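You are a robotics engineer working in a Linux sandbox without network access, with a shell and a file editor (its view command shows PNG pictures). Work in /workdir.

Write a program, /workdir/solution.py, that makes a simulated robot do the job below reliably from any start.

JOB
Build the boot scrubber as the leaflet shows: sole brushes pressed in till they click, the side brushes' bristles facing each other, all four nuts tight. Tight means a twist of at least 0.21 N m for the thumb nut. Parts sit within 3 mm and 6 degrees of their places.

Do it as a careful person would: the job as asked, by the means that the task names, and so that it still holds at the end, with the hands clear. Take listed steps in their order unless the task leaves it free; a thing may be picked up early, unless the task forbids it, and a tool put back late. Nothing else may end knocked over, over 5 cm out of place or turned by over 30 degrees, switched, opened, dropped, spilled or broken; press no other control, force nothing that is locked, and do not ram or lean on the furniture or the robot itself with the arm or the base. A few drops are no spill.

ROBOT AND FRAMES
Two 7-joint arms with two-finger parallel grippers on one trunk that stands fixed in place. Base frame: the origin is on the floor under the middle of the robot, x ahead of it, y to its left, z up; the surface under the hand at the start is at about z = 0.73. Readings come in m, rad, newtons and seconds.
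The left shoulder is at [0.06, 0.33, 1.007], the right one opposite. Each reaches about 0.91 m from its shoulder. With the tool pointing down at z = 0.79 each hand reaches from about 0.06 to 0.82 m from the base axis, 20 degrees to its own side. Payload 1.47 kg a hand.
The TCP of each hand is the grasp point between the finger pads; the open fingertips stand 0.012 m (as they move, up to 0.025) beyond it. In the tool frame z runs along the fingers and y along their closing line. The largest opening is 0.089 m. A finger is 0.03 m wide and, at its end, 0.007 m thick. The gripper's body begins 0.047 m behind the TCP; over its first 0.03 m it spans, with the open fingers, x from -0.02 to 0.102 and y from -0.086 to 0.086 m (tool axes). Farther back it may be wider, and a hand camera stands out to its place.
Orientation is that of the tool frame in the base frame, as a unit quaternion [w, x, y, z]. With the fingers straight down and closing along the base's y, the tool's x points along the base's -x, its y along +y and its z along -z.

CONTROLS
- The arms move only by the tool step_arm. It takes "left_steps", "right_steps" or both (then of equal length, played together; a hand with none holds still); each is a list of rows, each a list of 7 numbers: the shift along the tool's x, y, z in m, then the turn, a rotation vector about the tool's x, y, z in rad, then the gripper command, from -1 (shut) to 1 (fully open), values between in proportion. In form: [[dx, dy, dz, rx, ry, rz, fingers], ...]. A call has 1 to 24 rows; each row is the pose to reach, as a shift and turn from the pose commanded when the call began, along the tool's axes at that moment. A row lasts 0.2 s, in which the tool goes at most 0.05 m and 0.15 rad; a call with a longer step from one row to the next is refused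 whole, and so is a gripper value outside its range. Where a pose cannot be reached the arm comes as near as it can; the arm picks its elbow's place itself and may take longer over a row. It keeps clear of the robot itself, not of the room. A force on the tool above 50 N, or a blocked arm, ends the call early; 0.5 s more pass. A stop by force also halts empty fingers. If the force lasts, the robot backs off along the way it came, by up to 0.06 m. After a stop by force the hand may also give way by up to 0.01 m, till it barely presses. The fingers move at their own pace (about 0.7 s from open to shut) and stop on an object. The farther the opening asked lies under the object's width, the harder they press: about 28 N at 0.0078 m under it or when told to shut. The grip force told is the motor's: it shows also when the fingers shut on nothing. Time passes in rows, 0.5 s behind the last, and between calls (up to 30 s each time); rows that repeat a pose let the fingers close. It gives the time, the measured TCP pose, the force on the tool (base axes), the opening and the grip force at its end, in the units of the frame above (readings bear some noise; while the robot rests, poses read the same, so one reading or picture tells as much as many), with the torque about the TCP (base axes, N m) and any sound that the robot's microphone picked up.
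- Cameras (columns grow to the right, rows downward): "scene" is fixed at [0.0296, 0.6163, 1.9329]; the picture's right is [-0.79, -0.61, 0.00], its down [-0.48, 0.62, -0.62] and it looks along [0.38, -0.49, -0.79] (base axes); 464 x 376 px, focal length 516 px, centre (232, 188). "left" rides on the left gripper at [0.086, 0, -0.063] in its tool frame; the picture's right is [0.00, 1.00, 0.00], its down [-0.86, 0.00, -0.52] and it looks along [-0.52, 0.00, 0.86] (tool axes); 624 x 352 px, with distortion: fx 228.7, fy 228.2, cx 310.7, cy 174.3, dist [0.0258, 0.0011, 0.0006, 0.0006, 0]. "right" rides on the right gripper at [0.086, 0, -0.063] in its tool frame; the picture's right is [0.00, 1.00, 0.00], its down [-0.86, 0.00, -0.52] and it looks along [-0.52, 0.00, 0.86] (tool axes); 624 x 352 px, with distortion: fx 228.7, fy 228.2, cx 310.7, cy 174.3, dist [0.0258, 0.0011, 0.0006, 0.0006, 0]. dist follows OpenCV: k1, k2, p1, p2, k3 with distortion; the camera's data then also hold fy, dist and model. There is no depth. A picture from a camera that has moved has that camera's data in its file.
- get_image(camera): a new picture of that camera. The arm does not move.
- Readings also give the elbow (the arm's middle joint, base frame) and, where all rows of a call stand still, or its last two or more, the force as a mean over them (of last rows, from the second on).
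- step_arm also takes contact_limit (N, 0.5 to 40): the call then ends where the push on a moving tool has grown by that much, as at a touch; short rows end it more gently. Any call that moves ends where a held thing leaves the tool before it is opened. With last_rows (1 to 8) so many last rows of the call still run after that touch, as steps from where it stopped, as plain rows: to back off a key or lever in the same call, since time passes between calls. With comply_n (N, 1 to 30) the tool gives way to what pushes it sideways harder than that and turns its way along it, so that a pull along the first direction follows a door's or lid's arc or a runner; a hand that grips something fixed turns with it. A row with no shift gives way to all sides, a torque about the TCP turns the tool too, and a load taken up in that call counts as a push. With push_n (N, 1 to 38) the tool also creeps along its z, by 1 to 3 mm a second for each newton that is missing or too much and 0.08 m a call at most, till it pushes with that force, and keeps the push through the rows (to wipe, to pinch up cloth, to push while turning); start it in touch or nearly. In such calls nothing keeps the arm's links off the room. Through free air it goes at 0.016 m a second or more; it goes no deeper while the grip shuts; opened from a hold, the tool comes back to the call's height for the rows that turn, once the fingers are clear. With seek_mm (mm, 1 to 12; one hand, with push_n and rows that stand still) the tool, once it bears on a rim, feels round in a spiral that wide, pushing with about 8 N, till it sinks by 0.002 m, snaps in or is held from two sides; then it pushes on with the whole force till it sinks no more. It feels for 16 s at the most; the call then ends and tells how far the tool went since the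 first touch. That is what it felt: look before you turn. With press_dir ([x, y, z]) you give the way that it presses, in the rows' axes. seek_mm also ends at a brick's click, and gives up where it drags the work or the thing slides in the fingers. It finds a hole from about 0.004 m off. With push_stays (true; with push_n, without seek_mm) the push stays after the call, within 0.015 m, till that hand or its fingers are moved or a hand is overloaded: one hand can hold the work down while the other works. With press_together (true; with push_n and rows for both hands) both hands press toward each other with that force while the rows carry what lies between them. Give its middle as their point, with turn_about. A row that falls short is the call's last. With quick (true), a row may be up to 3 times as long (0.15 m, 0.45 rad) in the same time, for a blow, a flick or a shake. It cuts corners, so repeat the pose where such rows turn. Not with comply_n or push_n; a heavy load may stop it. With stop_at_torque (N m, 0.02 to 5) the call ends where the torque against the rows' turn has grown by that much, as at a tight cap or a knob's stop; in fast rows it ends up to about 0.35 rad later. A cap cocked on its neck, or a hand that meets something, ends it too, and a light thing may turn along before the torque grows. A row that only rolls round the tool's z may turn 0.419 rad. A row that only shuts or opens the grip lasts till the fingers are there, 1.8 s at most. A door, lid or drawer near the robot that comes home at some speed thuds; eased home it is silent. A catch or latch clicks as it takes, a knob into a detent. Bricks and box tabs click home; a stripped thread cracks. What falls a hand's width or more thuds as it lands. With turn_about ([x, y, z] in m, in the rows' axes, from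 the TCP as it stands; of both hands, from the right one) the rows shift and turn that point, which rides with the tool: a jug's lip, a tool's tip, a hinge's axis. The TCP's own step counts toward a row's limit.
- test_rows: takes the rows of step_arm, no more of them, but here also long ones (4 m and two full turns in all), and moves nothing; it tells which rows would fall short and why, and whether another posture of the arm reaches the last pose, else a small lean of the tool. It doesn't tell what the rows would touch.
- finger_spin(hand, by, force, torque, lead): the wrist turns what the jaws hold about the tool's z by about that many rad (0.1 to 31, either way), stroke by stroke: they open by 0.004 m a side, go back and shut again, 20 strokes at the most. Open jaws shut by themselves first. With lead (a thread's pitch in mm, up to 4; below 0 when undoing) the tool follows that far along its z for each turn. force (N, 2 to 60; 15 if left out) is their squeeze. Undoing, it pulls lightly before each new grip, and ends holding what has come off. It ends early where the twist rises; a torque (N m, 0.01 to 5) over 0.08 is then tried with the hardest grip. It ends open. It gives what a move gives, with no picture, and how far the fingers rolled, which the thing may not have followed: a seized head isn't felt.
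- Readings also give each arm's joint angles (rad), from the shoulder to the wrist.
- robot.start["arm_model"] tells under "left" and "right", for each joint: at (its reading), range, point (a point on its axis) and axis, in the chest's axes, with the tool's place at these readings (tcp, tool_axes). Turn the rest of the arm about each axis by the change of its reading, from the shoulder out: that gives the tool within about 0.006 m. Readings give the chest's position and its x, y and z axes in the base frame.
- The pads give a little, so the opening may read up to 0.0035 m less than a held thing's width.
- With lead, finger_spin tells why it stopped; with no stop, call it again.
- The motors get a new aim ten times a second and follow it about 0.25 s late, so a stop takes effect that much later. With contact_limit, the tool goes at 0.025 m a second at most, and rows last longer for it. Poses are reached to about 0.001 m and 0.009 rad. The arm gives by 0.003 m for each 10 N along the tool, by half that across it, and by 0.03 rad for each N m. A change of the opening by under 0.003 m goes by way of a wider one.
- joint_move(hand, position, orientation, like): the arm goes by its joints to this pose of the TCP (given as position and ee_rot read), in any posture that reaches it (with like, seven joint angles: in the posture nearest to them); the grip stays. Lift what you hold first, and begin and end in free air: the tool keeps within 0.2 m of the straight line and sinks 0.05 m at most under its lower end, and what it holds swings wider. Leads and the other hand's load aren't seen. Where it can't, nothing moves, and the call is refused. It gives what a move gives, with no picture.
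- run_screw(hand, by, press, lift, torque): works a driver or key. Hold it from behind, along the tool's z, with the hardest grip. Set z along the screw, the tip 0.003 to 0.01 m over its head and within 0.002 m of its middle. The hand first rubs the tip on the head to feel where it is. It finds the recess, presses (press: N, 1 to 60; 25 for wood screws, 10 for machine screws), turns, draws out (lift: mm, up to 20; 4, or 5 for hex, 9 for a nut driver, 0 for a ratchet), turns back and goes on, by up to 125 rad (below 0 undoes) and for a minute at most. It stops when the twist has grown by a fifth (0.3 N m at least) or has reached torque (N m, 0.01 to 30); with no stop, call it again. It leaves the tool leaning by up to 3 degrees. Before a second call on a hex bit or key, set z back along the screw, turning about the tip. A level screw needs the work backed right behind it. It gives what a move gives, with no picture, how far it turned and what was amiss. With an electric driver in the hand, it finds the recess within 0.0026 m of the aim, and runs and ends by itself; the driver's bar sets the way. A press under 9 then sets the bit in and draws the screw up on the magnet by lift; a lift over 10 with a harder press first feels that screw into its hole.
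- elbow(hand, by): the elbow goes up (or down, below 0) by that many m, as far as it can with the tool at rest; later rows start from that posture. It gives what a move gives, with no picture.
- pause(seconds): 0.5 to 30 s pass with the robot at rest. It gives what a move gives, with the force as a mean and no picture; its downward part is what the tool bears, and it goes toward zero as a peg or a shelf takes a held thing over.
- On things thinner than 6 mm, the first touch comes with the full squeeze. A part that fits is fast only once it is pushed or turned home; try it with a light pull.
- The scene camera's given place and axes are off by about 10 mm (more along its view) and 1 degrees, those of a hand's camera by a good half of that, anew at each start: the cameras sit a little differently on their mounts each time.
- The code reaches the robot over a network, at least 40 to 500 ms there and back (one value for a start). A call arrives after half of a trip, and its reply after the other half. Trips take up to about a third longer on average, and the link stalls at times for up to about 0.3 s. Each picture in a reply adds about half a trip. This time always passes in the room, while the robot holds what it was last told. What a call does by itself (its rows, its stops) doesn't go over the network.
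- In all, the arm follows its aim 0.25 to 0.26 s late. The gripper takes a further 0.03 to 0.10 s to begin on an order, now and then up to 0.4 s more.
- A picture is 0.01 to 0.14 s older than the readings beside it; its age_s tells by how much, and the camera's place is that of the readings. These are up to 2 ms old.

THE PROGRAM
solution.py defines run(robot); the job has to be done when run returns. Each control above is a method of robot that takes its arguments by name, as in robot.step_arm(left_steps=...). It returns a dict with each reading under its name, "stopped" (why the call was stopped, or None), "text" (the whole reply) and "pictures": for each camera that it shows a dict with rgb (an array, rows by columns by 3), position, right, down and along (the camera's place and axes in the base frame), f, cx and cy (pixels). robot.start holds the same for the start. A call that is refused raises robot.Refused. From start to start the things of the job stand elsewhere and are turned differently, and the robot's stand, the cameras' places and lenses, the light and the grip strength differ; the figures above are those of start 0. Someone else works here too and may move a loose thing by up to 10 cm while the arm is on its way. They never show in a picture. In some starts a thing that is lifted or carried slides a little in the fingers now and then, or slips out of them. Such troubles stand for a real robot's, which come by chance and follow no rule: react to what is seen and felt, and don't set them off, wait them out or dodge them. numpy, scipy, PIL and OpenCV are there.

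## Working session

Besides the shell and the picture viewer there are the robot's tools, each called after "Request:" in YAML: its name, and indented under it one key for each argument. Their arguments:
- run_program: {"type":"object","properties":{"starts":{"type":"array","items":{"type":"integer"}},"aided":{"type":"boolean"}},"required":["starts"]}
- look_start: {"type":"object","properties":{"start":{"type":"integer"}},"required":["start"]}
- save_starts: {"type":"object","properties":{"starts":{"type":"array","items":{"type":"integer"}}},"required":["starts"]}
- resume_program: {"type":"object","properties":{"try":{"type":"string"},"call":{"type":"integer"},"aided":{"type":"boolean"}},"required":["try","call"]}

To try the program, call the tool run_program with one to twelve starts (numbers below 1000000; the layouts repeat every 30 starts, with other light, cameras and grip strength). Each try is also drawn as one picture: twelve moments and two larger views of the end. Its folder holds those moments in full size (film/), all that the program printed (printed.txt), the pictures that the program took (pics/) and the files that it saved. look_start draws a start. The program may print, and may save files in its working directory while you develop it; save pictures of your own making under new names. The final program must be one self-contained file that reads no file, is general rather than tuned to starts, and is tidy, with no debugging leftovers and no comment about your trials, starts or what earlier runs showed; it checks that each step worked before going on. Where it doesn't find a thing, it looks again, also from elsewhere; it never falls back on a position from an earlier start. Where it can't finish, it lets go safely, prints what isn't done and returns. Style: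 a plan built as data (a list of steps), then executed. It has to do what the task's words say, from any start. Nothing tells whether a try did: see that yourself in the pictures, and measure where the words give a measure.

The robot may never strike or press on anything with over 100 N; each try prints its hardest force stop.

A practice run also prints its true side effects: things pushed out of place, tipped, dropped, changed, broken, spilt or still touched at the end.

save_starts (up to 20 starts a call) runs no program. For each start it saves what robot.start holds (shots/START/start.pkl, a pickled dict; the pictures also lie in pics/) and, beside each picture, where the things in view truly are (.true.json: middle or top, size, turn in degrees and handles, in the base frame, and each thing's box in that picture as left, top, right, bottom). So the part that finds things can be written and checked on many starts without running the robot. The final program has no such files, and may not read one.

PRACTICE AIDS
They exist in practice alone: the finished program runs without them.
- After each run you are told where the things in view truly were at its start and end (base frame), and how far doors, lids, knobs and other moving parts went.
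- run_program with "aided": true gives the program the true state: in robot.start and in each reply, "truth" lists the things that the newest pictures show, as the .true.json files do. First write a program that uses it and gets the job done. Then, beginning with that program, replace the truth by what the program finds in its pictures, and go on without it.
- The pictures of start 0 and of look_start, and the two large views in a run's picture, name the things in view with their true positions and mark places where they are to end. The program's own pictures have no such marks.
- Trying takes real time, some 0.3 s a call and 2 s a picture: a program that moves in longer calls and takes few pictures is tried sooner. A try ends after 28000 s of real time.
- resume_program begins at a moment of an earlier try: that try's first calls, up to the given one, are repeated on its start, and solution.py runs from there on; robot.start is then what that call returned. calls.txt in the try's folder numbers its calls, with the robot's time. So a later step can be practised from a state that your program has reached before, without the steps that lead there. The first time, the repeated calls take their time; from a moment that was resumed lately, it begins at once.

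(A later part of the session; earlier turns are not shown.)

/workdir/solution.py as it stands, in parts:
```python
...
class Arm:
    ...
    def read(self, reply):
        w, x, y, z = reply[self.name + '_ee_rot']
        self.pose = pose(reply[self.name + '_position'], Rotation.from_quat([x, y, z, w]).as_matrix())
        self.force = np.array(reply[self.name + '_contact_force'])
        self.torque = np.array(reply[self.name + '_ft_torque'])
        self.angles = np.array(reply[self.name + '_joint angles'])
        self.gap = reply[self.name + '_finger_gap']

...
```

```bash
cd /workdir && sed -n 1,330p src/s6_work.py
```

```text
# -------------------------------------------------------------------- moving and looking round

HOVER = STUD_TOP + 0.03
HEADROOM = 0.012
SLIDE = 0.015  # how far a part may slide down in the fingers at a time
TOUR = [(0.03, 0.10, -1), (-0.08, 0.38, -1), (0.08, 0.31, 1), (-0.2, 0.08, 1), (-0.2, 0.33, 1)]
DETOURS = [(0, 0, 0), (0.07, 0.06, 0.7), (-0.03, -0.06, -0.7)]


def bend(start, goal, via, swivel, timing, count):
    """Poses along two straight legs; the tool turns during the share `timing` of the way."""
    corners = np.array([start[:2, 3], via, goal[:2, 3]])
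    knots = np.cumsum(np.r_[0, length(np.diff(corners, axis=0)) + 0.001])
    shares = np.linspace(0, 1, count)
    turns, rest = ramp(shares, *timing)[:, None], turn_of(inverse(start) @ spin(-swivel * Z) @ goal)
    frames = np.tile(np.eye(4), (count, 1, 1))
    frames[:, :2, 3] = np.transpose([np.interp(shares * knots[-1], knots, corner) for corner in corners.T])
    frames[:, :3, :3] = (Rotation.from_rotvec(turns * swivel * Z).as_matrix() @ start[:3, :3]
                         @ Rotation.from_rotvec(turns * rest).as_matrix())
    return frames


class Terrain:
    """A height map of the table, on which everything stands a little wider than it is."""

    PITCH = 0.003

    def __init__(self, station, solids):
        self.station, self.grid = station, level_grid(np.eye(4), (0, 1.2), span(0.9), 0, self.PITCH)
        self.floor, points = floor_height(station, self.grid), solids.skin(self.PITCH)
        heights = self.floor.copy()
        np.maximum.at(heights, self.cells(points), points[:, 2])
        self.heights = ndimage.maximum_filter(heights, 5)

    def cells(self, points):
        index = np.rint((points[..., :2] - self.grid[0, 0, :2]) / self.PITCH).astype(int)
        return tuple(np.moveaxis(np.clip(index, 0, np.array(self.floor.shape) - 1), -1, 0))

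    def skim(self, frames, outline):
        """The poses at the heights at which an outline just clears everything."""
        points = outline @ frames[:, :3, :3].swapaxes(1, 2) + frames[:, None, :3, 3]
        frames[:, 2, 3] += SLIDE + 0.002 + (self.heights[self.cells(points)] - points[..., 2]).max(1)
        return frames

    def hazard(self, track, is_small):
        """How badly a part would fare if it fell on this track: from a height, near the edge, onto or between others."""
        cells, (x, y, _) = self.cells(track), carry(inverse(self.station), track).T
        near_edge = ramp(x, -0.02, -0.22)
        on_others = self.heights[cells] > self.floor[cells] + 0.012
        over_gaps = is_small * ramp(np.abs(x), 0.15, 0.12) * ramp(np.abs(y), 0.09, 0.06)
        harm = (track[:, 2] - self.floor[cells]) * (1 + 3 * near_edge + 2 * on_others + 4 * over_gaps)
        return length(np.diff(track, axis=0)) @ (harm[1:] + harm[:-1])


class Bench:
    """What is known of the table, and how the arms move over it and look at it."""

    def __init__(self, robot):
        self.robot, self.arms = robot, [Arm(robot, 'left'), Arm(robot, 'right')]
        self.station, self.leaflet, self.done, self.loose = None, Solids(), [], []
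        self.astray = []  # parts where they left the fingers, till they are seen again
        self.parked, self.tours, self.shunned = set(), 0, []

    def built(self, steps=None):
        return (STUD_SOLIDS + bundle(step.kind.solids.at(step.seat) for step in steps or self.done)).at(self.station)

    def clutter(self, without=None):
        return self.built() + bundle(part.solids for part in self.loose if part is not without)

    def planner(self):
        fixed = (FITTINGS + WALLS).at(self.station) + self.leaflet + self.built()
        return Planner(self.arms, self.station, fixed, self.loose, self.shunned)

    def view(self, arm, reply):
        return View(arm, reply['pictures'][arm.name], bundle(each.solids() for each in self.arms))

    def look(self, arm):
        return self.view(arm, self.robot.get_image(camera=arm.name))

    def has_room(self, arm, frame, room):
        """Whether the arm reaches a pose with that much room between its hand and the walls."""
        walls = Solids() if self.station is None else WALLS.at(self.station) + self.leaflet
        return clearance(walls, carry(frame, arm.outline())) > room and arm.chain.solve(frame) is not None

    def raised(self, arm, frame, level):
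        """A pose within reach over the given one, in which the hand and its load are above a level."""
        frame = shifted(frame, max(0, level - carry(frame, arm.outline())[:, 2].min()) * Z)
        inward = unit((arm.chain.shoulder - frame[:3, 3]) * [1, 1, 0])
        for pull, way, roll in itertools.product((0, 0.01, 0.02, 0.04, 0.07, 0.1, 0.15),
                                                 (inward, Y, -inward, unit(inward + Y)), (0, 0.3, -0.3)):
            target = shifted(frame, pull * way) @ spin(roll * Z)
            if self.has_room(arm, target, 0.025):
                return target
        raise Setback(f'the {arm.name} hand cannot get up from there')

    def rise(self, arm):
        """Goes straight up as far as there is room, and on to the height for travelling."""
        top, lifted = self.raised(arm, arm.aim, HOVER), arm.aim
        for height in np.arange(top[2, 3] - arm.aim[2, 3], 0.001, -0.01)[::-1]:
            if self.has_room(arm, shifted(arm.aim, height * Z), 0.025):
                lifted = shifted(arm.aim, height * Z)
            elif lifted is not arm.aim:
                break
        for target in (lifted, top):
            if not np.allclose(target, arm.aim, atol=0.002):
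                arm.line(target, step=0.02, settle=1)

    def is_free(self, arm, postures):
        """Whether the hand and its load keep clear of everything as the joints pass through postures."""
        obstacles = TRUNK + bundle(other.solids() + other.load() for other in self.arms if other is not arm)
        if self.station is not None:
            obstacles = obstacles + FLOORS.at(self.station) + self.planner().obstacles()
        outline, rooms = arm.outline(), []
        for first, second in itertools.pairwise(postures):
            for angles in np.linspace(first, second, 2 + int(np.abs(second - first).max() / 0.12)):
                frame = arm.chain.forward(angles)[0]
                rooms.append(clearance(obstacles.near(carry(frame, -0.1 * Z), 0.26), carry(frame, outline)))
        return min(rooms) > min(0.022, rooms[0] - 0.004, rooms[-1] - 0.004)

    def routes(self, arm, target):
        """Lists of poses that end at the target, the more direct ones first."""
        hub = np.array([0.42, arm.side * 0.15, 0])
        yield [target]
        for level, inset in ((HOVER + 0.06, 0), (HOVER + 0.03, 0.1), (HOVER + 0.16, 0), (HOVER + 0.12, 0.16)):
            first, last = (self.raised(arm, shifted(frame, inset * unit((hub - frame[:3, 3]) * [1, 1, 0])), level)
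                           for frame in (arm.aim, target))
            yield from ([first, target], [last, target], [first, last, target])
        for yaw in (0, 1.5, -1.5, 2.5):
            yield [first, pose(hub + 1.12 * Z, downward(np.pi + yaw)), last, target]

    def swing(self, arm, target):
        arm.raise_elbow()
        refusals = 0
        for route in self.routes(arm, target):
            postures = [arm.chain.solve(frame) for frame in route]
            if all(angles is not None for angles in postures) and self.is_free(arm, [arm.angles] + postures):
                self.parked.discard(arm)
                if all(arm.swing(frame, angles) for frame, angles in zip(route, postures)):
                    return
                refusals += 1
                if refusals > 5:
                    break
        raise Setback(f'the {arm.name} arm has no free way')

    def park(self, arm):
        if arm not in self.parked:
            self.swing(arm, arm.rest)
            self.parked.add(arm)

    def travel(self, arm, target):
        for other in self.arms:
            if other is not arm:
                self.park(other)
        self.swing(arm, target)

    def low_ways(self, arm, goal):
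        """Lists of poses that skim over the table to above a goal, the least hazardous first."""
        start, outline = arm.aim, arm.outline()
        postures = [arm.chain.solve(frame) for frame in (start, goal)]
        if any(angles is None for angles in postures):
            return
        rough = (postures[1] - postures[0])[[0, 6]] @ np.sign(arm.chain.forward(postures[0])[2][[0, 6], 2])
        swivel = rough + np.angle(complex(*goal[:2, 1]) / complex(*start[:2, 1]) * np.exp(-1j * rough))
        unknown = bundle(box(span(0.12, x), span(0.12, y), span(0.001, z + 0.02))
                         for x, y, z in (part.middle for part in self.astray))
        terrain = Terrain(self.station, FITTINGS.at(self.station) + self.leaflet + self.clutter() + unknown)
        vias = level_grid(self.station, (-0.2, 0.15), span(0.42), 0, 0.04)[..., :2].reshape(-1, 2)
        legs = length(vias - start[:2, 3]) + length(vias - goal[:2, 3])

        def hazard(way):
            frames = terrain.skim(bend(start, goal, way[0], swivel, way[2], 32), outline[::2])
            return terrain.hazard(np.r_[[start], frames, [goal]][:, :3] @ np.r_[arm.held.middle, 1], arm.held.kind.is_round)

        ways = [(via, leg, timing) for via, leg in zip(vias, legs) if leg < legs.min() + 0.3
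                for timing in ((0, 0.5), (0.1, 0.9), (0.5, 1))]
        for via, leg, timing in sorted(ways, key=hazard)[:120]:
            count = 4 + int(max(leg / 0.008, (abs(swivel) + angle(start[:3, 2], goal[:3, 2])) / np.ptp(timing) / 0.07))
            frames = terrain.skim(bend(start, goal, via, swivel, timing, count), outline)
            frames[:, 2, 3] = ndimage.minimum_filter1d(ndimage.maximum_filter1d(frames[:, 2, 3], 7), 5)
            frames[-1, 2, 3] = max(frames[-1, 2, 3], goal[2, 3])
            yield frames

    def can_follow(self, arm, frames):
        """Whether the arm gets through a list of poses, while its elbow drifts aside as it will."""
        chain, angles = arm.chain, arm.angles
        obstacles = WALLS.at(self.station) + bundle(other.solids() for other in self.arms if other is not arm)
        for frame in frames:
            angles = chain.approach(angles, frame, may_swivel=True)
            if (angles is None or chain.room(angles) < 0.1 or abs(angles[Chain.SWIVEL]) > 1.3
                    or not 0.13 < chain.stretch(frame) < 0.642 or clearance(obstacles, chain.forearm(angles)) < 0.08
                    or clearance(obstacles + TRUNK, carry(frame, HAND_SKIN)) < 0.004):
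                return False
        return True

    def ferry(self, arm, goal):
        """Carries a part to above a goal, low over the table so that it cannot fall far."""
        self.account(self.done)
        for way in self.low_ways(arm, goal):
            frames = [between(first, second, share) for first, second in itertools.pairwise(way)
                      for count in [1 + int(length(second[:3, 3] - first[:3, 3]) / 0.04)]
                      for share in np.arange(1, count + 1) / count]
            if self.can_follow(arm, [way[0]] + frames):
                if arm.line(way[0], step=0.008, touch=15) and arm.follow(frames, touch=8):
                    return arm.raise_elbow()
                arm.held = Part(arm.held.kind, shifted(arm.held.pose, -SLIDE * arm.pose[2, :3]))
                raise Setback(f'the {arm.held.kind.name} has slid, or met something on its way')
        self.rise(arm)
        self.travel(arm, self.raised(arm, goal, HOVER))

    def looks(self, arm, stops):
        """Pictures from poses given as x, y, z, yaw and pitch, each drawn in to where the arm reaches."""
        views, shoulder = [], arm.chain.shoulder[:2]
        if arm.opening < OPEN:
            arm.grip(OPEN)
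        for x, y, z, yaw, pitch in stops:
            outward = [x, y] - shoulder
            place = shoulder + unit(outward) * np.clip(length(outward), 0.27, 0.62 if pitch else 0.66)
            with contextlib.suppress(Setback):
                self.travel(arm, self.raised(arm, pose([*place, z], downward(yaw, pitch)), HOVER))
                views.append(self.look(arm))
        return views

    def circle(self, arm, point):
        """Close pictures of a point from all round."""
        x, y, _ = point
        bearing = heading(point - arm.chain.shoulder)
        return self.looks(arm, [(x, y, 0.93, bearing + arm.side * (0.6 + 1.7 * k), 0) for k in range(4)])

    def tour(self, arm):
        """Pictures of the arm's half of the table, from other places on each round."""
        ahead, aside, swivel = DETOURS[self.tours % len(DETOURS)]
        return self.looks(arm, [(*carry(self.station, [x + ahead, arm.side * (y + aside), 1.0]),
                                 arm.side * (facing * np.pi / 2 + swivel), 0.3) for x, y, facing in TOUR])

    def find_station(self, views):
        """Finds the base, calibrates both cameras on it and finds all the parts."""
        for arm in self.arms:
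            arm.gain = white_balance([view for view in views if view.arm is arm])
        self.station = find_plate(views)
        if self.station is None:
            raise Setback("the scrubber's base is not in sight")
        self.leaflet = LEAFLET.grown(0.04).at(self.station @ leaflet_frame(0.205, 0, 0))
        stations, survey = [], []
        for arm in self.arms:
            close, wide = self.circle(arm, self.station[:3, 3]), self.tour(arm)
            if min(len(close), len(wide)) < 3:
                raise Setback(f'the {arm.name} camera could not be brought over the base')
            stations.append(calibrate(arm, close, wide + [view for view in views if view.arm is arm], self.station))
            survey += close + wide
        if length(stations[0][:3, 3] - stations[1][:3, 3]) > 0.002:
            raise Setback('the two cameras disagree about the base')
        self.station = between(*stations, 0.5)
        self.leaflet = find_leaflet(survey, self.station)
        self.find_loose(survey, [])

    def follow_station(self, views):
        """Moves the station's frame where the pictures show that the base has been pushed."""
        others = self.clutter() + bundle(arm.load() for arm in self.arms)
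        stays, moved = (fit(views, BASE_EDGES, self.station, PLATE * Z, ON_FLOOR, reaches, others=others)
                        for reaches in ((), (0.005, 0.003, 0.002, 0.001)))
        if moved[1] > max(0.45, stays[1] + 0.1) and moved[2] > 30:
            self.station = moved[0]

    def account(self, fitted):
        """Forgets where parts left the fingers, unless one of their kind is still missing."""
        parts = fitted + [part for part in self.loose if part.score > 0.55] + [arm.held for arm in self.arms if arm.held]
        self.astray = [part for part in self.astray if sum(other.kind is part.kind for other in parts) < part.kind.count]

    def find_loose(self, views, fitted):
        """Brings the list of loose parts up to date, given the steps whose parts are fitted."""
        built = self.built(fitted) + self.leaflet + WALLS.at(self.station)
        for kind in KINDS:
            count = kind.count - sum(step.kind is kind for step in fitted)
            known = [confirmed(part, views, self.station, built) for part in self.loose if part.kind is kind]
            if sum(part.score > 0.55 for part in known) != count:
                known = find_parts(kind, count, views, self.station, built, self.loose + self.astray)
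            self.loose = [part for part in self.loose if part.kind is not kind] + known
        self.account(fitted)

    def survey(self):
        """Pictures of the whole table, and close ones of the place where a part was last let go."""
        self.tours += 1
        views = []
        for arm in self.arms:
            views += self.tour(arm)
            for part in self.astray[-1:]:
                if (part.middle[1] > 0) == (arm.side > 0):
                    views += self.circle(arm, part.middle)
        self.follow_station(views)
        return views


# ---------------------------------------------------------------------------------- the work

NEARLY_THERE = stiffness_of([0.004, 0.004, 0.0005, 0.01, 0.01, 0.03])
LYING_THERE = stiffness_of([0.004, 0.004, 0.0005, 0.05, 0.05, 0.03])
ON_SEAT = stiffness_of([0.0008, 0.0008, 0.003, 0.02, 0.02, 0.02])
IN_HAND = [0.003, 0.0004, 0.004, 0.003, 0.02, 0.004]
TWIST, THREAD_PITCH = 0.3, 1.25
ROUNDS = 24


class Job(Bench):
    """Carries out the steps of the plan."""

    def begin(self):
        views = [self.view(arm, self.robot.start) for arm in self.arms]
        for attempt in range(4):
            try:
                return self.find_station(views)
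            except Setback as setback:
                print(f'Looking again: {setback}.')
                self.tours += 1
                views = [view for arm in self.arms for view in self.looks(
                    arm, [(0.5, arm.side * y, 1.12, 0.3 * attempt - arm.side * np.pi / 2, 0) for y in (0.0, 0.2)])]
        raise Setback("the scrubber's base was not found")

    def grab(self, move, tool):
        """Goes along the fingers to a pose and shuts them on the part; else it draws back."""
        arm, name, outlook = move.arm, move.part.kind.name, move.arm.aim
        arm.move = move
        if not (arm.line(tool @ pose(-0.035 * Z), step=0.005, touch=6) and arm.line(arm.exact(tool), step=0.004, touch=6)):
            arm.line(outlook, step=0.01)
            raise Setback(f'the fingers met something on their way to the {name}')
        arm.grip(0)
        if not arm.holds_squarely():
            arm.grip(move.opening)
            arm.line(outlook, step=0.01)
```

```bash
cd /workdir && sed -n 330,620p src/s6_work.py
```

```text
            arm.line(outlook, step=0.01)
            raise Setback(f'the fingers did not close on the {name}')
        lag = (inverse(arm.pose) @ tool)[:3, 3] * [1, 0, 1]
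        arm.held = Part(move.part.kind, pose(lag) @ inverse(move.grasp.tool))

    def take(self, move):
        """Looks closely at a part and grips it. A part that is hidden from there is gripped where it was last seen."""
        arm, kind = move.arm, move.part.kind
        outlook = move.hold @ move.grasp.tool @ pose(-LOOK_BACK * Z)
        self.travel(arm, self.raised(arm, outlook, HOVER))
        arm.opening = move.opening
        arm.line(outlook, settle=3)
        views, others = [self.look(arm)], self.clutter(without=move.part)
        seen = Part(kind, move.hold)
        if others.hide(views[0].camera[:3, 3], carry(move.hold, kind.skin)).mean() < 0.8:
            seen = seen.sought(views, LYING_THERE if kind is BAR and seen.is_toppled else NEARLY_THERE, others)
            if seen.score < 0.35 or (move.is_final and seen.lacks_ends(views, others)):
                raise Setback(f'the {kind.name} is not where it was seen')
            if kind is NUT and seen.tilt < 0.16 and seen.upturned.sought(views, NEARLY_THERE, others).score > seen.score + 0.05:
                move.part.pose = seen.upturned.pose
                self.astray.append(seen)
                raise Setback('the thumb nut lies the other way up')
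        self.grab(move, seen.pose @ move.grasp.tool)
        self.loose.remove(move.part)

    def hand_over(self, giver, move):
        """Passes the part to the other arm, whose move this is."""
        self.bring(giver, move.hold, 0.0)
        tool, taker = giver.pose @ giver.held.pose @ move.grasp.tool, move.arm
        taker.grip(move.opening)
        self.swing(taker, tool @ pose(-LOOK_BACK * Z))
        self.grab(move, tool)
        self.let_go(giver)
        giver.line(giver.aim @ pose(-LOOK_BACK * Z), step=0.01)
        self.park(giver)

    def regard(self, arm):
        """Takes a picture to see whether the part has slid in the fingers, and returns it."""
        view, held, kind = self.look(arm), arm.held, arm.held.kind
        stiffness = stiffness_of(IN_HAND, view.tool[:3, :3])
        fits = []
        for slide, along in itertools.product(np.arange(-0.005, SLIDE + 0.001, 0.005), either_way(0.004) if kind is BAR else [0]):
            frame, *match = fit([view], kind.close_edges, shifted(view.tool @ held.pose @ pose(along * X), -slide * Z),
                                kind.middle, stiffness, (0.003, 0.002, 0.0015, 0.001), kind.solids)
            fits.append((carry(inverse(view.tool) @ frame, kind.middle) - held.middle, *match))
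        shift, score, evidence = max(fits, key=lambda each: each[1] - 5 * (kind is BAR) * length(each[0]))
        if not arm.holds_squarely() or (score < 0.25 and evidence > 10):
            raise Setback(f'the {kind.name} sits askew in the fingers')
        if score > 0.4 and kind is BAR and abs((inverse(held.pose) @ CAMERA)[0, 3]) > 0.078:  # its end face shows
            along = shift @ held.pose[:3, 0]
            arm.held = Part(kind, held.pose @ pose((along - np.clip(along, *span(0.0005))) * X))
        elif score > 0.4 and abs(shift[2]) > 0.0035 and kind not in (SOLE, BAR):  # those show their depth too poorly
            arm.held = Part(kind, shifted(held.pose, shift * [1, 0, 1]))
        return view

    def bring(self, arm, goal, height):
        """Carries the held part to some height over a goal."""
        self.ferry(arm, arm.tool_for(goal, height))
        arm.line(arm.tool_for(goal, height), step=0.004, settle=1, touch=3)
        if arm.is_empty():
            raise Setback(f'the {arm.held.kind.name} is no longer in the fingers')

    def part_with(self, arm):
        self.astray.append(Part(arm.held.kind, arm.pose @ arm.held.pose))
        arm.held = None

    def let_go(self, arm):
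        arm.grip(max(arm.move.grasp.width, arm.gap) + 0.0065)
        arm.aim = arm.pose.copy()
        self.part_with(arm)

    def set_aside(self, arm, place, goal):
        self.bring(arm, goal, HEADROOM)
        arm.sink(HEADROOM + 3 * SLIDE)
        self.let_go(arm)
        self.loose.append(Part(place.kind, place.pose, 1.0))
        self.rise(arm)

    def push_out(self, push):
        arm, way = push.arm, push.course[:3, 0]
        self.shunned.append((None, push.course))
        self.travel(arm, self.raised(arm, push.tool, HOVER))
        arm.grip(push.opening)
        if arm.line(shifted(push.tool, 0.035 * Z), step=0.005, touch=6) and arm.line(arm.exact(push.tool), step=0.004, touch=6):
            arm.line(shifted(arm.aim, push.reach * way), step=0.005, touch=12)
            arm.line(shifted(arm.aim, -0.004 * way), touch=12)
            self.astray.append(Part(push.part.kind, shifted(push.part.pose, arm.pose[:3, 3] - push.tool[:3, 3])))
        self.rise(arm)

    def click_in(self, arm, step, goal):
        """Lowers a sole brush and presses it into its pocket. Tells whether it clicked."""
        for reach in (3, 3, 5):
            arm.sink(arm.height_over(goal) + 0.008)
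            if not arm.has_clicked():
                arm.press(20, seek=reach)
            if not arm.has_clicked() and arm.height_over(goal) < step.past:
                arm.press(28)
            if arm.has_clicked():
                return True
            arm.line(shifted(arm.aim, 0.003 * Z), step=0.003)
        return False

    def slide_in(self, arm, step, goal):
        """Lowers a part, the robot feeling round for the way wherever it catches. Tells whether it went in."""
        for reach in (3, 3, 3, 5):
            arm.sink(arm.height_over(goal) + 0.008)
            if step.kind is NUT or arm.height_over(goal) > step.past:
                arm.press(5 if step.kind.is_round else 3, seek=reach)
            if arm.height_over(goal) + step.proud < step.past:
                if arm.height_over(goal) > 0.001 and step.kind is not NUT:
                    arm.press(8)
                return True
            arm.line(shifted(arm.aim, 0.002 * Z), step=0.003)
        return False

    def insert(self, arm, step, goal):
        goal, above = inverse(self.station) @ goal, step.rise - step.proud + HEADROOM
        self.bring(arm, self.station @ goal, above)
        arm.sounds -= CLICKS
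        for _ in range(2):
            self.follow_station([self.regard(arm)])
            arm.line(arm.tool_for(self.station @ goal, above), step=0.002, touch=3)
            arm.line(arm.exact(arm.tool_for(self.station @ goal, above - 0.005)), step=0.0015, touch=3)
            if (self.click_in if step.kind is SOLE else self.slide_in)(arm, step, self.station @ goal):
                return self.let_go(arm)
            arm.line(shifted(arm.aim, (above - arm.height_over(self.station @ goal)) * Z), step=0.004, settle=1)
        raise Setback(f'the {step.kind.name} does not go in')

    def on_seat(self, step, views):
        """How far above its seat the pictures show the step's part, or None if it is not there."""
        kind, seat = step.kind, self.station @ step.seat
        if len(views) < (3 if kind is BAR else 1):
            return None
        edges, starts = kind.edges, [shifted(seat, height * Z) for height in np.arange(0, 1.6 * step.proud + 0.001, 0.004)]
        if kind is BAR:  # either end may be riding on its bracket
            edges, starts = np.array(BAR_TOP), [seat @ pose(0.07 * abs(pitch) * Z, turn(pitch * Y)) for pitch in either_way(0.15)]
        frame, score, _ = max((fit(views, edges, start, kind.middle, ON_SEAT, (0.003, 0.002, 0.0015), kind.solids, self.clutter())
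                               for start in starts), key=lambda result: result[1])
        x, y, height = carry(frame, kind.middle) - carry(seat, kind.middle)
        is_there = np.hypot(x, y) < 0.003 and angle(frame[:3, 2], Z) < 0.1 and -0.004 < height < 0.0025 + 1.6 * step.proud
        return height if is_there and score > {BAR: 0.65, NUT: 0.28}.get(kind, 0.42) else None

    def check(self, step, arm):
        """Looks at a fitted part; at a bar from all round, since edge on it hides whether one end is up."""
        self.rise(arm)
        views = self.circle(arm, carry(self.station, step.seat[:3, 3] / 2)) if step.kind is BAR else [self.look(arm)]
        if self.on_seat(step, views) is None:
            raise Setback(f'the {step.kind.name} is not seen in its place')

    def tighten(self, step, arm=None):
        """Runs a nut down its stud and tightens it, starting from any arm unless one is there."""
        seat, grasp = self.station @ step.seat, GRASPS[NUT][0]
        if arm is None:
            arm, frame = self.planner().handiest(Part(NUT, seat), grasp)
            self.travel(arm, shifted(frame @ grasp.tool, LOOK_BACK * Z))
            arm.grip(grasp.width + 0.016)
        is_tight = False
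        for _ in range(8):
            height = self.on_seat(step, [self.look(arm)])
            if height is None:
                raise Setback('the thumb nut is not on its stud')
            if is_tight and height < 0.0015:
                return self.rise(arm)
            facing = downward(heading(-arm.pose[:, 0]))
            arm.opening = grasp.width + 0.012
            arm.line(arm.exact(pose(carry(seat, grasp.tool[:3, 3] + max(height, 0) * Z), facing)), step=0.004, settle=1)
            is_tight = 'twist' in arm.call('finger_spin', hand=arm.name, by=16, torque=TWIST, lead=THREAD_PITCH)
            arm.aim, arm.opening = arm.pose.copy(), arm.gap
        raise Setback('the thumb nut does not run down')

    @contextlib.contextmanager
    def trying(self, tool, arm):
        """Remembers a pose of the tool at which something went wrong, so that the next try differs."""
        self.shunned.append((arm, tool))
        yield
        self.shunned.pop()

    def advance(self, step):
        """Makes the next move toward a step. Tells whether that completes it."""
        self.free_hands()
        move = self.planner().choose(step)
        if isinstance(move, Push):
            self.push_out(move)
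            return False
        with self.trying(move.hold @ move.grasp.tool, move.arm):
            self.take(move)
        if move.onward:
            self.hand_over(move.arm, move.onward)
            move = move.onward
        with self.trying(move.goal @ move.grasp.tool, move.arm):
            if not move.is_final:
                self.set_aside(move.arm, move.place, move.goal)
                return False
            self.insert(move.arm, step, move.goal)
        (self.tighten if step.kind is NUT else self.check)(step, move.arm)
        return True

    def free_hands(self):
        """Brings both hands up, after setting aside what they still hold."""
        for arm in self.arms:
            if arm.held and arm.is_empty():
                self.part_with(arm)
            if not arm.held:
                self.rise(arm)
        for arm in self.arms:
            if arm.held:
                self.park(next(other for other in self.arms if other is not arm))
                self.set_aside(arm, *self.planner().shelter(arm))

    def take_stock(self, step):
        """Looks everything over. Tells whether the step is complete after all."""
        self.free_hands()
        for _ in range(2):
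            views = self.survey()
            is_there = self.on_seat(step, best_views(views, carry(self.station, step.seat[:3, 3]), 4)) is not None
            self.find_loose(views, self.done + [step] * is_there)
            if all(part.kind is not step.kind for part in self.astray):
                break
        if is_there and step.kind is NUT:
            self.tighten(step)
        return is_there

    def press_home(self, step):
        """Presses on a sole brush in its pocket with shut fingers."""
        arm, frame = self.planner().handiest(Part(SOLE, self.station @ step.seat), PRESS)
        self.travel(arm, self.raised(arm, frame @ PRESS.tool, HOVER))
        arm.grip(0)
        arm.line(frame @ PRESS.tool, step=0.005, touch=6)
        arm.sink(0.012)
        arm.press(25)
        self.rise(arm)

    def secure_soles(self, step):
        """Presses the sole brushes again if one did not click, or if a catch was heard to let go."""
        if any('pop' in arm.sounds for arm in self.arms) or (
                step.kind is SOLE and not any(arm.has_clicked() for arm in self.arms)):
            for fitted in self.done + [step]:
                if fitted.kind is SOLE:
                    self.press_home(fitted)
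        for arm in self.arms:
            arm.sounds.clear()

    def carry_out(self, step):
        is_known = True
        for _ in range(ROUNDS):
            try:
                if (self.advance if is_known else self.take_stock)(step):
                    self.secure_soles(step)
                    self.done.append(step)
                    return self.account(self.done)
                is_known = not is_known
            except Setback as setback:
                print(f'Setback with the {step.text}: {setback}.')
                is_known = False
        raise Setback(f'the {step.text} failed again and again')

    def leave(self):
        """Takes both hands out of the way, after putting down what they hold."""
        for _ in range(3):
            with contextlib.suppress(Setback):
                self.free_hands()
        for arm in self.arms:
            with contextlib.suppress(Setback):
                if arm.held:
                    arm.sink(arm.pose[2, 3] - TABLE)
                    self.let_go(arm)
                    self.rise(arm)
                self.park(arm)


def run(robot):
    job = Job(robot)
    try:
        job.begin()
        for step in PLAN:
            job.carry_out(step)
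    except Setback as setback:
        print(f'Stopped: {setback}.')
    job.leave()
    missing = [step.text for step in PLAN if step not in job.done]
    print('Not done: ' + '; '.join(missing) + '.' if missing else 'The boot scrubber is built.')
```

```bash
cd /workdir && cat src/s3_arm.py; python -m pyflakes solution.py 2>&1 | head; grep -n -i -E "start [0-9]|trial|debug|truth|open\(|pickle|earlier run|TODO" solution.py | head -20
```

```text
# --------------------------------------------------------------------------------- the arms

CLICKS = {'snap', 'click'}
GIVE = np.array([0.00015, 0.00015, 0.0003, 0.03, 0.03, 0.03])  # of an arm pointing down, per N and per N m


class Chain:
    """The kinematics of one arm, which is kept with its elbow straight up as far as may be."""

    SWIVEL = 2  # the joint that takes the elbow aside

    def __init__(self, model, chest):
        self.home, self.limits = np.array(model['at']), np.array(model['range'])
        self.points, self.axes = carry(chest, model['point']), unit(np.array(model['axis']) @ chest[:3, :3].T)
        self.tool = chest @ pose(model['tcp'], Rotation.from_matrix(np.transpose(model['tool_axes'])).as_matrix())
        self.shoulder = self.points[0]

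    def forward(self, angles):
        """The tool's pose, and a point on each joint's axis with its direction."""
        rotation, shift, points, axes = np.eye(3), np.zeros(3), [], []
        for point, axis, change in zip(self.points, self.axes, angles - self.home):
            points.append(rotation @ point + shift)
            axes.append(rotation @ axis)
            rotation = rotation @ turn(axis * change)
            shift = points[-1] - rotation @ point
        return pose(shift, rotation) @ self.tool, np.array(points), np.array(axes)

    def forearm(self, angles):
        """Points from the elbow to the wrist."""
        _, joints, _ = self.forward(angles)
        return np.linspace(joints[3], joints[5], 9)

    def wrist(self, target):
        flange = carry(target, -0.247 * Z)
        outward = flange - self.shoulder
        return flange - 0.076 * unit(outward - target[:3, 2] * (outward @ target[:3, 2]))

    def stretch(self, target):
        return length(self.wrist(target) - self.shoulder)

    def room(self, angles):
        return np.minimum(angles - self.limits[:, 0], self.limits[:, 1] - angles).min()

    def approach(self, angles, target, may_swivel):
        """The posture in which the least motion of the joints brings the tool to a pose, or None."""
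        for _ in range(40):
            frame, points, axes = self.forward(angles)
            error = np.r_[target[:3, 3] - frame[:3, 3], 0.3 * turn_of(target[:3, :3] @ frame[:3, :3].T)]
            if length(error) < 2e-4:
                return angles
            jacobian = np.r_[np.cross(axes, frame[:3, 3] - points).T, 0.3 * axes.T]
            jacobian[:, self.SWIVEL] *= may_swivel
            step = jacobian.T @ np.linalg.solve(jacobian @ jacobian.T + 1e-4 * np.eye(6), error)
            angles = angles + step * min(1, 0.5 / np.abs(step[:6]).max())
        return None

    def solve(self, target, margin=0.04):
        """Joint angles for a pose of the tool, or None if it is out of comfortable reach."""
        if not 0.13 < self.stretch(target) < 0.642:
            return None
        bearing = heading(self.wrist(target) - self.shoulder) * self.axes[0, 2]
        angles = self.approach(np.array([bearing, 0.2, 0, 1.9, 0, 1.0, 0]), target, may_swivel=False)
        if angles is None:
            return None
        angles[6] = (angles[6] + np.pi) % (2 * np.pi) - np.pi
        return angles if self.room(angles) > margin and angles[3] > 0.6 and angles[5] > 0.15 else None


class Arm:
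    """One arm with its gripper and camera. `aim` is the commanded pose, `pose` the measured one."""

    def __init__(self, robot, name):
        start = robot.start
        self.robot, self.name, self.side = robot, name, 1 if name == 'left' else -1
        self.chain = Chain(start['arm_model'][name], pose(start['chest position'], np.transpose(start['chest axes'])))
        self.mount, self.bias, self.gain = CAMERA.copy(), np.zeros(6), np.ones(3, np.float32)
        self.rest = pose([0.30, self.side * 0.36, 1.22], downward(self.side * np.pi / 2))
        self.opening, self.sounds = OPEN, set()
        self.held, self.move = None, None  # the part in the tool's frame, and the move that took it
        self.read(start)
        self.aim = self.pose.copy()

    def read(self, reply):
        w, x, y, z = reply[self.name + '_ee_rot']
        self.pose = pose(reply[self.name + '_position'], Rotation.from_quat([x, y, z, w]).as_matrix())
        self.force = np.array(reply[self.name + '_contact_force'])
        self.torque = np.array(reply[self.name + '_ft_torque'])
        self.angles = np.array(reply[self.name + '_joint angles'])
        self.gap = reply[self.name + '_finger_gap']

    def call(self, control, **arguments):
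        """Runs a control and returns why it was stopped, or ''."""
        try:
            reply = getattr(self.robot, control)(**arguments)
        except self.robot.Refused as refusal:
            raise Refusal(f'{control} was refused: {refusal}')
        self.read(reply)
        self.sounds |= {word for line in reply['text'].splitlines() if line.startswith('heard')
                        for word in line.replace(',', ' ').split()}
        stopped = reply['stopped'] or ''
        if 'left the tool' in stopped:
            self.aim = self.pose.copy()
            raise Setback(f'the part slipped from the {self.name} hand')
        return stopped

    def rows(self, targets, **options):
        steps = [inverse(self.aim) @ target for target in targets]
        grip = float(np.clip(2 * self.opening / OPEN - 1, -1, 1))
        rows = [[*step[:3, 3].tolist(), *turn_of(step).tolist(), grip] for step in steps]
        return self.call('step_arm', **{self.name + '_steps': rows}, **options)

    def is_off(self):
        error = inverse(self.pose) @ self.aim
        return length(error[:3, 3]) > 0.003 or length(turn_of(error)) > 0.018

    def arrive(self, target):
        """Notes the commanded pose. A push may have displaced it, which shows once the hand is free."""
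        self.aim = target
        if self.is_off() and length(self.force) < 3:
            self.call('pause', seconds=0.5)
            if self.is_off():
                self.aim = self.pose.copy()

    def line(self, target, step=0.03, settle=0, touch=None):
        """Moves straight to a pose. With `touch` it stops at that force; tells whether it arrived."""
        start, move = self.aim, inverse(self.aim) @ target
        count = int(np.ceil(max(min(length(move[:3, 3]) / step, 24 - settle), length(turn_of(move)) / 0.12, 1)))
        targets = [between(start, target, (k + 1) / count) for k in range(count)] + [target] * settle
        stopped = self.rows(targets, **({'contact_limit': touch} if touch else {}))
        if not stopped:
            self.arrive(target)
        elif "on the row's line" in stopped:
            way = target[:3, 3] - start[:3, 3]
            share = (self.pose[:3, 3] - start[:3, 3]) @ way / max(way @ way, 1e-12)
            self.aim = between(start, target, np.clip(share, 0, 1))
        else:
            self.aim = self.pose.copy()
            if not touch:
                raise Setback(f'the {self.name} arm was stopped: {stopped}')
        return not stopped

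    def follow(self, targets, touch):
        """Passes through a list of poses, unless it meets that force or its grip narrows. Tells whether it arrived."""
        for first in range(0, len(targets), 24):
            stretch, gap = targets[first:first + 24], self.gap
            if self.rows(stretch, contact_limit=touch) or self.gap < gap - 0.003:
                self.aim = self.pose.copy()
                return False
            self.arrive(stretch[-1])
            if length(self.pose[:3, 3] - stretch[-1][:3, 3]) > 0.015:
                raise Setback(f'the {self.name} hand fell short on its way')
        return True

    def sink(self, depth):
        """Goes gently down till it touches, by `depth` at most."""
        count = int(np.ceil(max(depth, 0.001) / 0.03))
        for _ in range(count):
            if not self.line(shifted(self.aim, -depth / count * Z), step=0.00125, touch=3):
                return

    def swing(self, target, angles):
        """Goes to a pose by the joints. Tells whether the robot found a way there."""
        x, y, z, w = Rotation.from_matrix(target[:3, :3]).as_quat().tolist()
        try:
            stopped = self.call('joint_move', hand=self.name, position=target[:3, 3].tolist(),
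                                orientation=[w, x, y, z], like=angles.tolist())
        except Refusal:
            return False
        self.aim = self.pose.copy() if stopped else target
        if stopped:
            raise Setback(f'the {self.name} arm was stopped: {stopped}')
        return True

    def raise_elbow(self):
        if abs(self.angles[Chain.SWIVEL]) > 0.25:
            with contextlib.suppress(Refusal):
                self.call('elbow', hand=self.name, by=0.2)

    def grip(self, opening):
        self.opening = min(opening, OPEN)
        if self.rows([self.aim]):
            self.aim = self.pose.copy()

    def exact(self, target):
        """The aim that brings the tool to a nearby pose, given how it lags behind its present aim."""
        lag = np.r_[self.aim[:3, 3] - self.pose[:3, 3], turn_of(self.aim[:3, :3] @ self.pose[:3, :3].T)]
        return twisted(target, np.clip(lag, -0.003, 0.003), target[:3, 3])

    def press(self, force, seek=None):
        """Pushes straight down and eases off; with `seek` it first feels round for a hole that many mm away."""
        self.rows([self.aim] * 3, push_n=force, press_dir=(-self.aim[2, :3]).tolist(),
                  **({'seek_mm': seek} if seek else {}))
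        pressed = self.aim = self.pose.copy()
        if length(self.force) > 4 or length(self.torque) > 0.3:
            self.aim = twisted(pressed, -GIVE * np.r_[self.force, self.torque], pressed[:3, 3])
            self.line(pressed, step=0.005)

    def is_empty(self):
        return self.gap < 0.003

    def holds_squarely(self):
        grasp = self.move.grasp
        return not self.is_empty() if grasp.is_rough else -0.0045 < self.gap - grasp.width < 0.002

    def has_clicked(self):
        return bool(self.sounds & CLICKS)

    def height_over(self, goal):
        return (self.pose @ self.held.pose)[2, 3] - goal[2, 3]

    def tool_for(self, goal, height):
        """The tool's pose that holds the part at some height over a goal."""
        return shifted(goal, height * Z) @ inverse(self.held.pose)

    def solids(self):
        """The hand and the arm's links, where they stand now."""
        _, joints, _ = self.chain.forward(self.angles)
        links = [beam(a, b, unit(np.cross(b - a, Z + 0.01)), 0.11, 0.11) for a, b in (joints[[0, 3]], joints[[3, 5]])]
        return (fingers(self.gap) + HAND).at(self.pose) + bundle(links)

    def load(self):
        return self.held.solids.at(self.pose) if self.held else Solids()

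    def outline(self):
        """Points on the hand and on what it holds, in the tool's frame."""
        points = [HAND_SKIN, finger_skin(self.gap)[::3]]
        return np.concatenate(points + ([carry(self.held.pose, self.held.kind.skin[::2])] if self.held else []))
python3.13: No module named pyflakes
659:    arm.gain, arm.bias, trials = white_balance(close_views), bias_of(close_views + other_views), []
663:        trials.append((sum(scores), arm.mount, guesses))
664:    _, mount, guesses = max(trials, key=lambda trial: trial[0])
1133:        trial = Part(part.kind, frame).refit(views, ANYHOW, (0.008, 0.005, 0.005, 0.003, 0.002), others)
1134:        best = max(best, trial, key=lambda each: each.score)
```

```bash
cd /workdir && python - <<'E'
import ast,re
s=open('solution.py').read()
t=ast.parse(s)
names=[]
for n in ast.walk(t):
    if isinstance(n,(ast.FunctionDef,ast.ClassDef)): names.append(n.name)
for n in t.body:
    if isinstance(n,ast.Assign):
        for tg in n.targets:
            for x in ast.walk(tg):
                if isinstance(x,ast.Name): names.append(x.id)
for n in set(names):
    if len(re.findall(r'\b'+n+r'\b',s))<2: print('unused',n)
print(max(len(l) for l in s.splitlines()))
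E
grep -n "#" src/s2_vision.py src/s4_parts.py
```

```text
unused __add__
unused __post_init__
136
src/s2_vision.py:3:# ----------------------------------------------------------------------------------- vision
src/s4_parts.py:3:# ------------------------------------------------------------------------ finding the parts
src/s4_parts.py:66:# Along which lines, given by y and z, a long part has a telling colour, and what of it may hide them.
src/s4_parts.py:69:COATS = {SOLE: (is_wood, is_brown), SIDE: (is_wood, is_black), BAR: (is_steel,)}  # of each of their boxes
src/s4_parts.py:70:PERCHES = (0.0, 0.02, 0.04, 0.06, 0.08, 0.1)  # how far above the floor a part may have come to rest
src/s4_parts.py:71:# How else a long part may lie: off the middle of its sign, with one end up, or leaning to one side.
src/s4_parts.py:269:    if part.kind is NUT:  # its knob looks much the same on the other side
src/s4_parts.py:272:    elif part.kind is not SOLE and part.tilt > np.pi / 2:  # these are the same either way up
src/s4_parts.py:309:    points, core = carry(part.pose, part.kind.skin), carry(part.pose, [part.kind.middle + 0.007 * X])  # beside any bore
```

```bash
cd /workdir && sed -i -E 's/\btrials\b/candidates/g; s/\btrial\b/candidate/g' src/s2_vision.py src/s4_parts.py && diff -r src src_v9; grep -n -w -E "candidates?" src_v9/s2_vision.py src_v9/s4_parts.py; python build.py final && python -c "import solution; print(len(solution.PLAN))" && cp solution.py final_a.py && tail -15 solution.py
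```

```text
diff -r src/s2_vision.py src_v9/s2_vision.py
262c262
<     arm.gain, arm.bias, candidates = white_balance(close_views), bias_of(close_views + other_views), []
---
>     arm.gain, arm.bias, trials = white_balance(close_views), bias_of(close_views + other_views), []
266,267c266,267
<         candidates.append((sum(scores), arm.mount, guesses))
<     _, mount, guesses = max(candidates, key=lambda candidate: candidate[0])
---
>         trials.append((sum(scores), arm.mount, guesses))
>     _, mount, guesses = max(trials, key=lambda trial: trial[0])
diff -r src/s4_parts.py src_v9/s4_parts.py
230,231c230,231
<         candidate = Part(part.kind, frame).refit(views, ANYHOW, (0.008, 0.005, 0.005, 0.003, 0.002), others)
<         best = max(best, candidate, key=lambda each: each.score)
---
>         trial = Part(part.kind, frame).refit(views, ANYHOW, (0.008, 0.005, 0.005, 0.003, 0.002), others)
>         best = max(best, trial, key=lambda each: each.score)
src_v9/s4_parts.py:329:    def candidates():
src_v9/s4_parts.py:344:    for candidate in candidates() if count else ():
src_v9/s4_parts.py:345:        weigh(candidate)
15
                    self.rise(arm)
                self.park(arm)


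def run(robot):
    job = Job(robot)
    try:
        job.begin()
        for step in PLAN:
            job.carry_out(step)
    except Setback as setback:
        print(f'Stopped: {setback}.')
    job.leave()
    missing = [step.text for step in PLAN if step not in job.done]
    print('Not done: ' + '; '.join(missing) + '.' if missing else 'The boot scrubber is built.')
```

```bash
cd /workdir && sed -n 222,234p src/s4_parts.py
```

```text
    return parts[:3]


def shaken(part, views, others):
    """The best fit that random jumps from a rough guess lead to."""
    views, random, best = best_views(views, part.middle, 6), np.random.default_rng(0), Part(part.kind, part.pose)
    for jump in range(60 if views else 0):
        frame = twisted(best.pose, min(jump, 1) * random.normal(0, [0.008] * 3 + [0.13] * 3), best.middle)
        candidate = Part(part.kind, frame).refit(views, ANYHOW, (0.008, 0.005, 0.005, 0.003, 0.002), others)
        best = max(best, candidate, key=lambda each: each.score)
        if best.score > 0.65:
            break
    return best.sought(views, ANYHOW, others) if views else best
```

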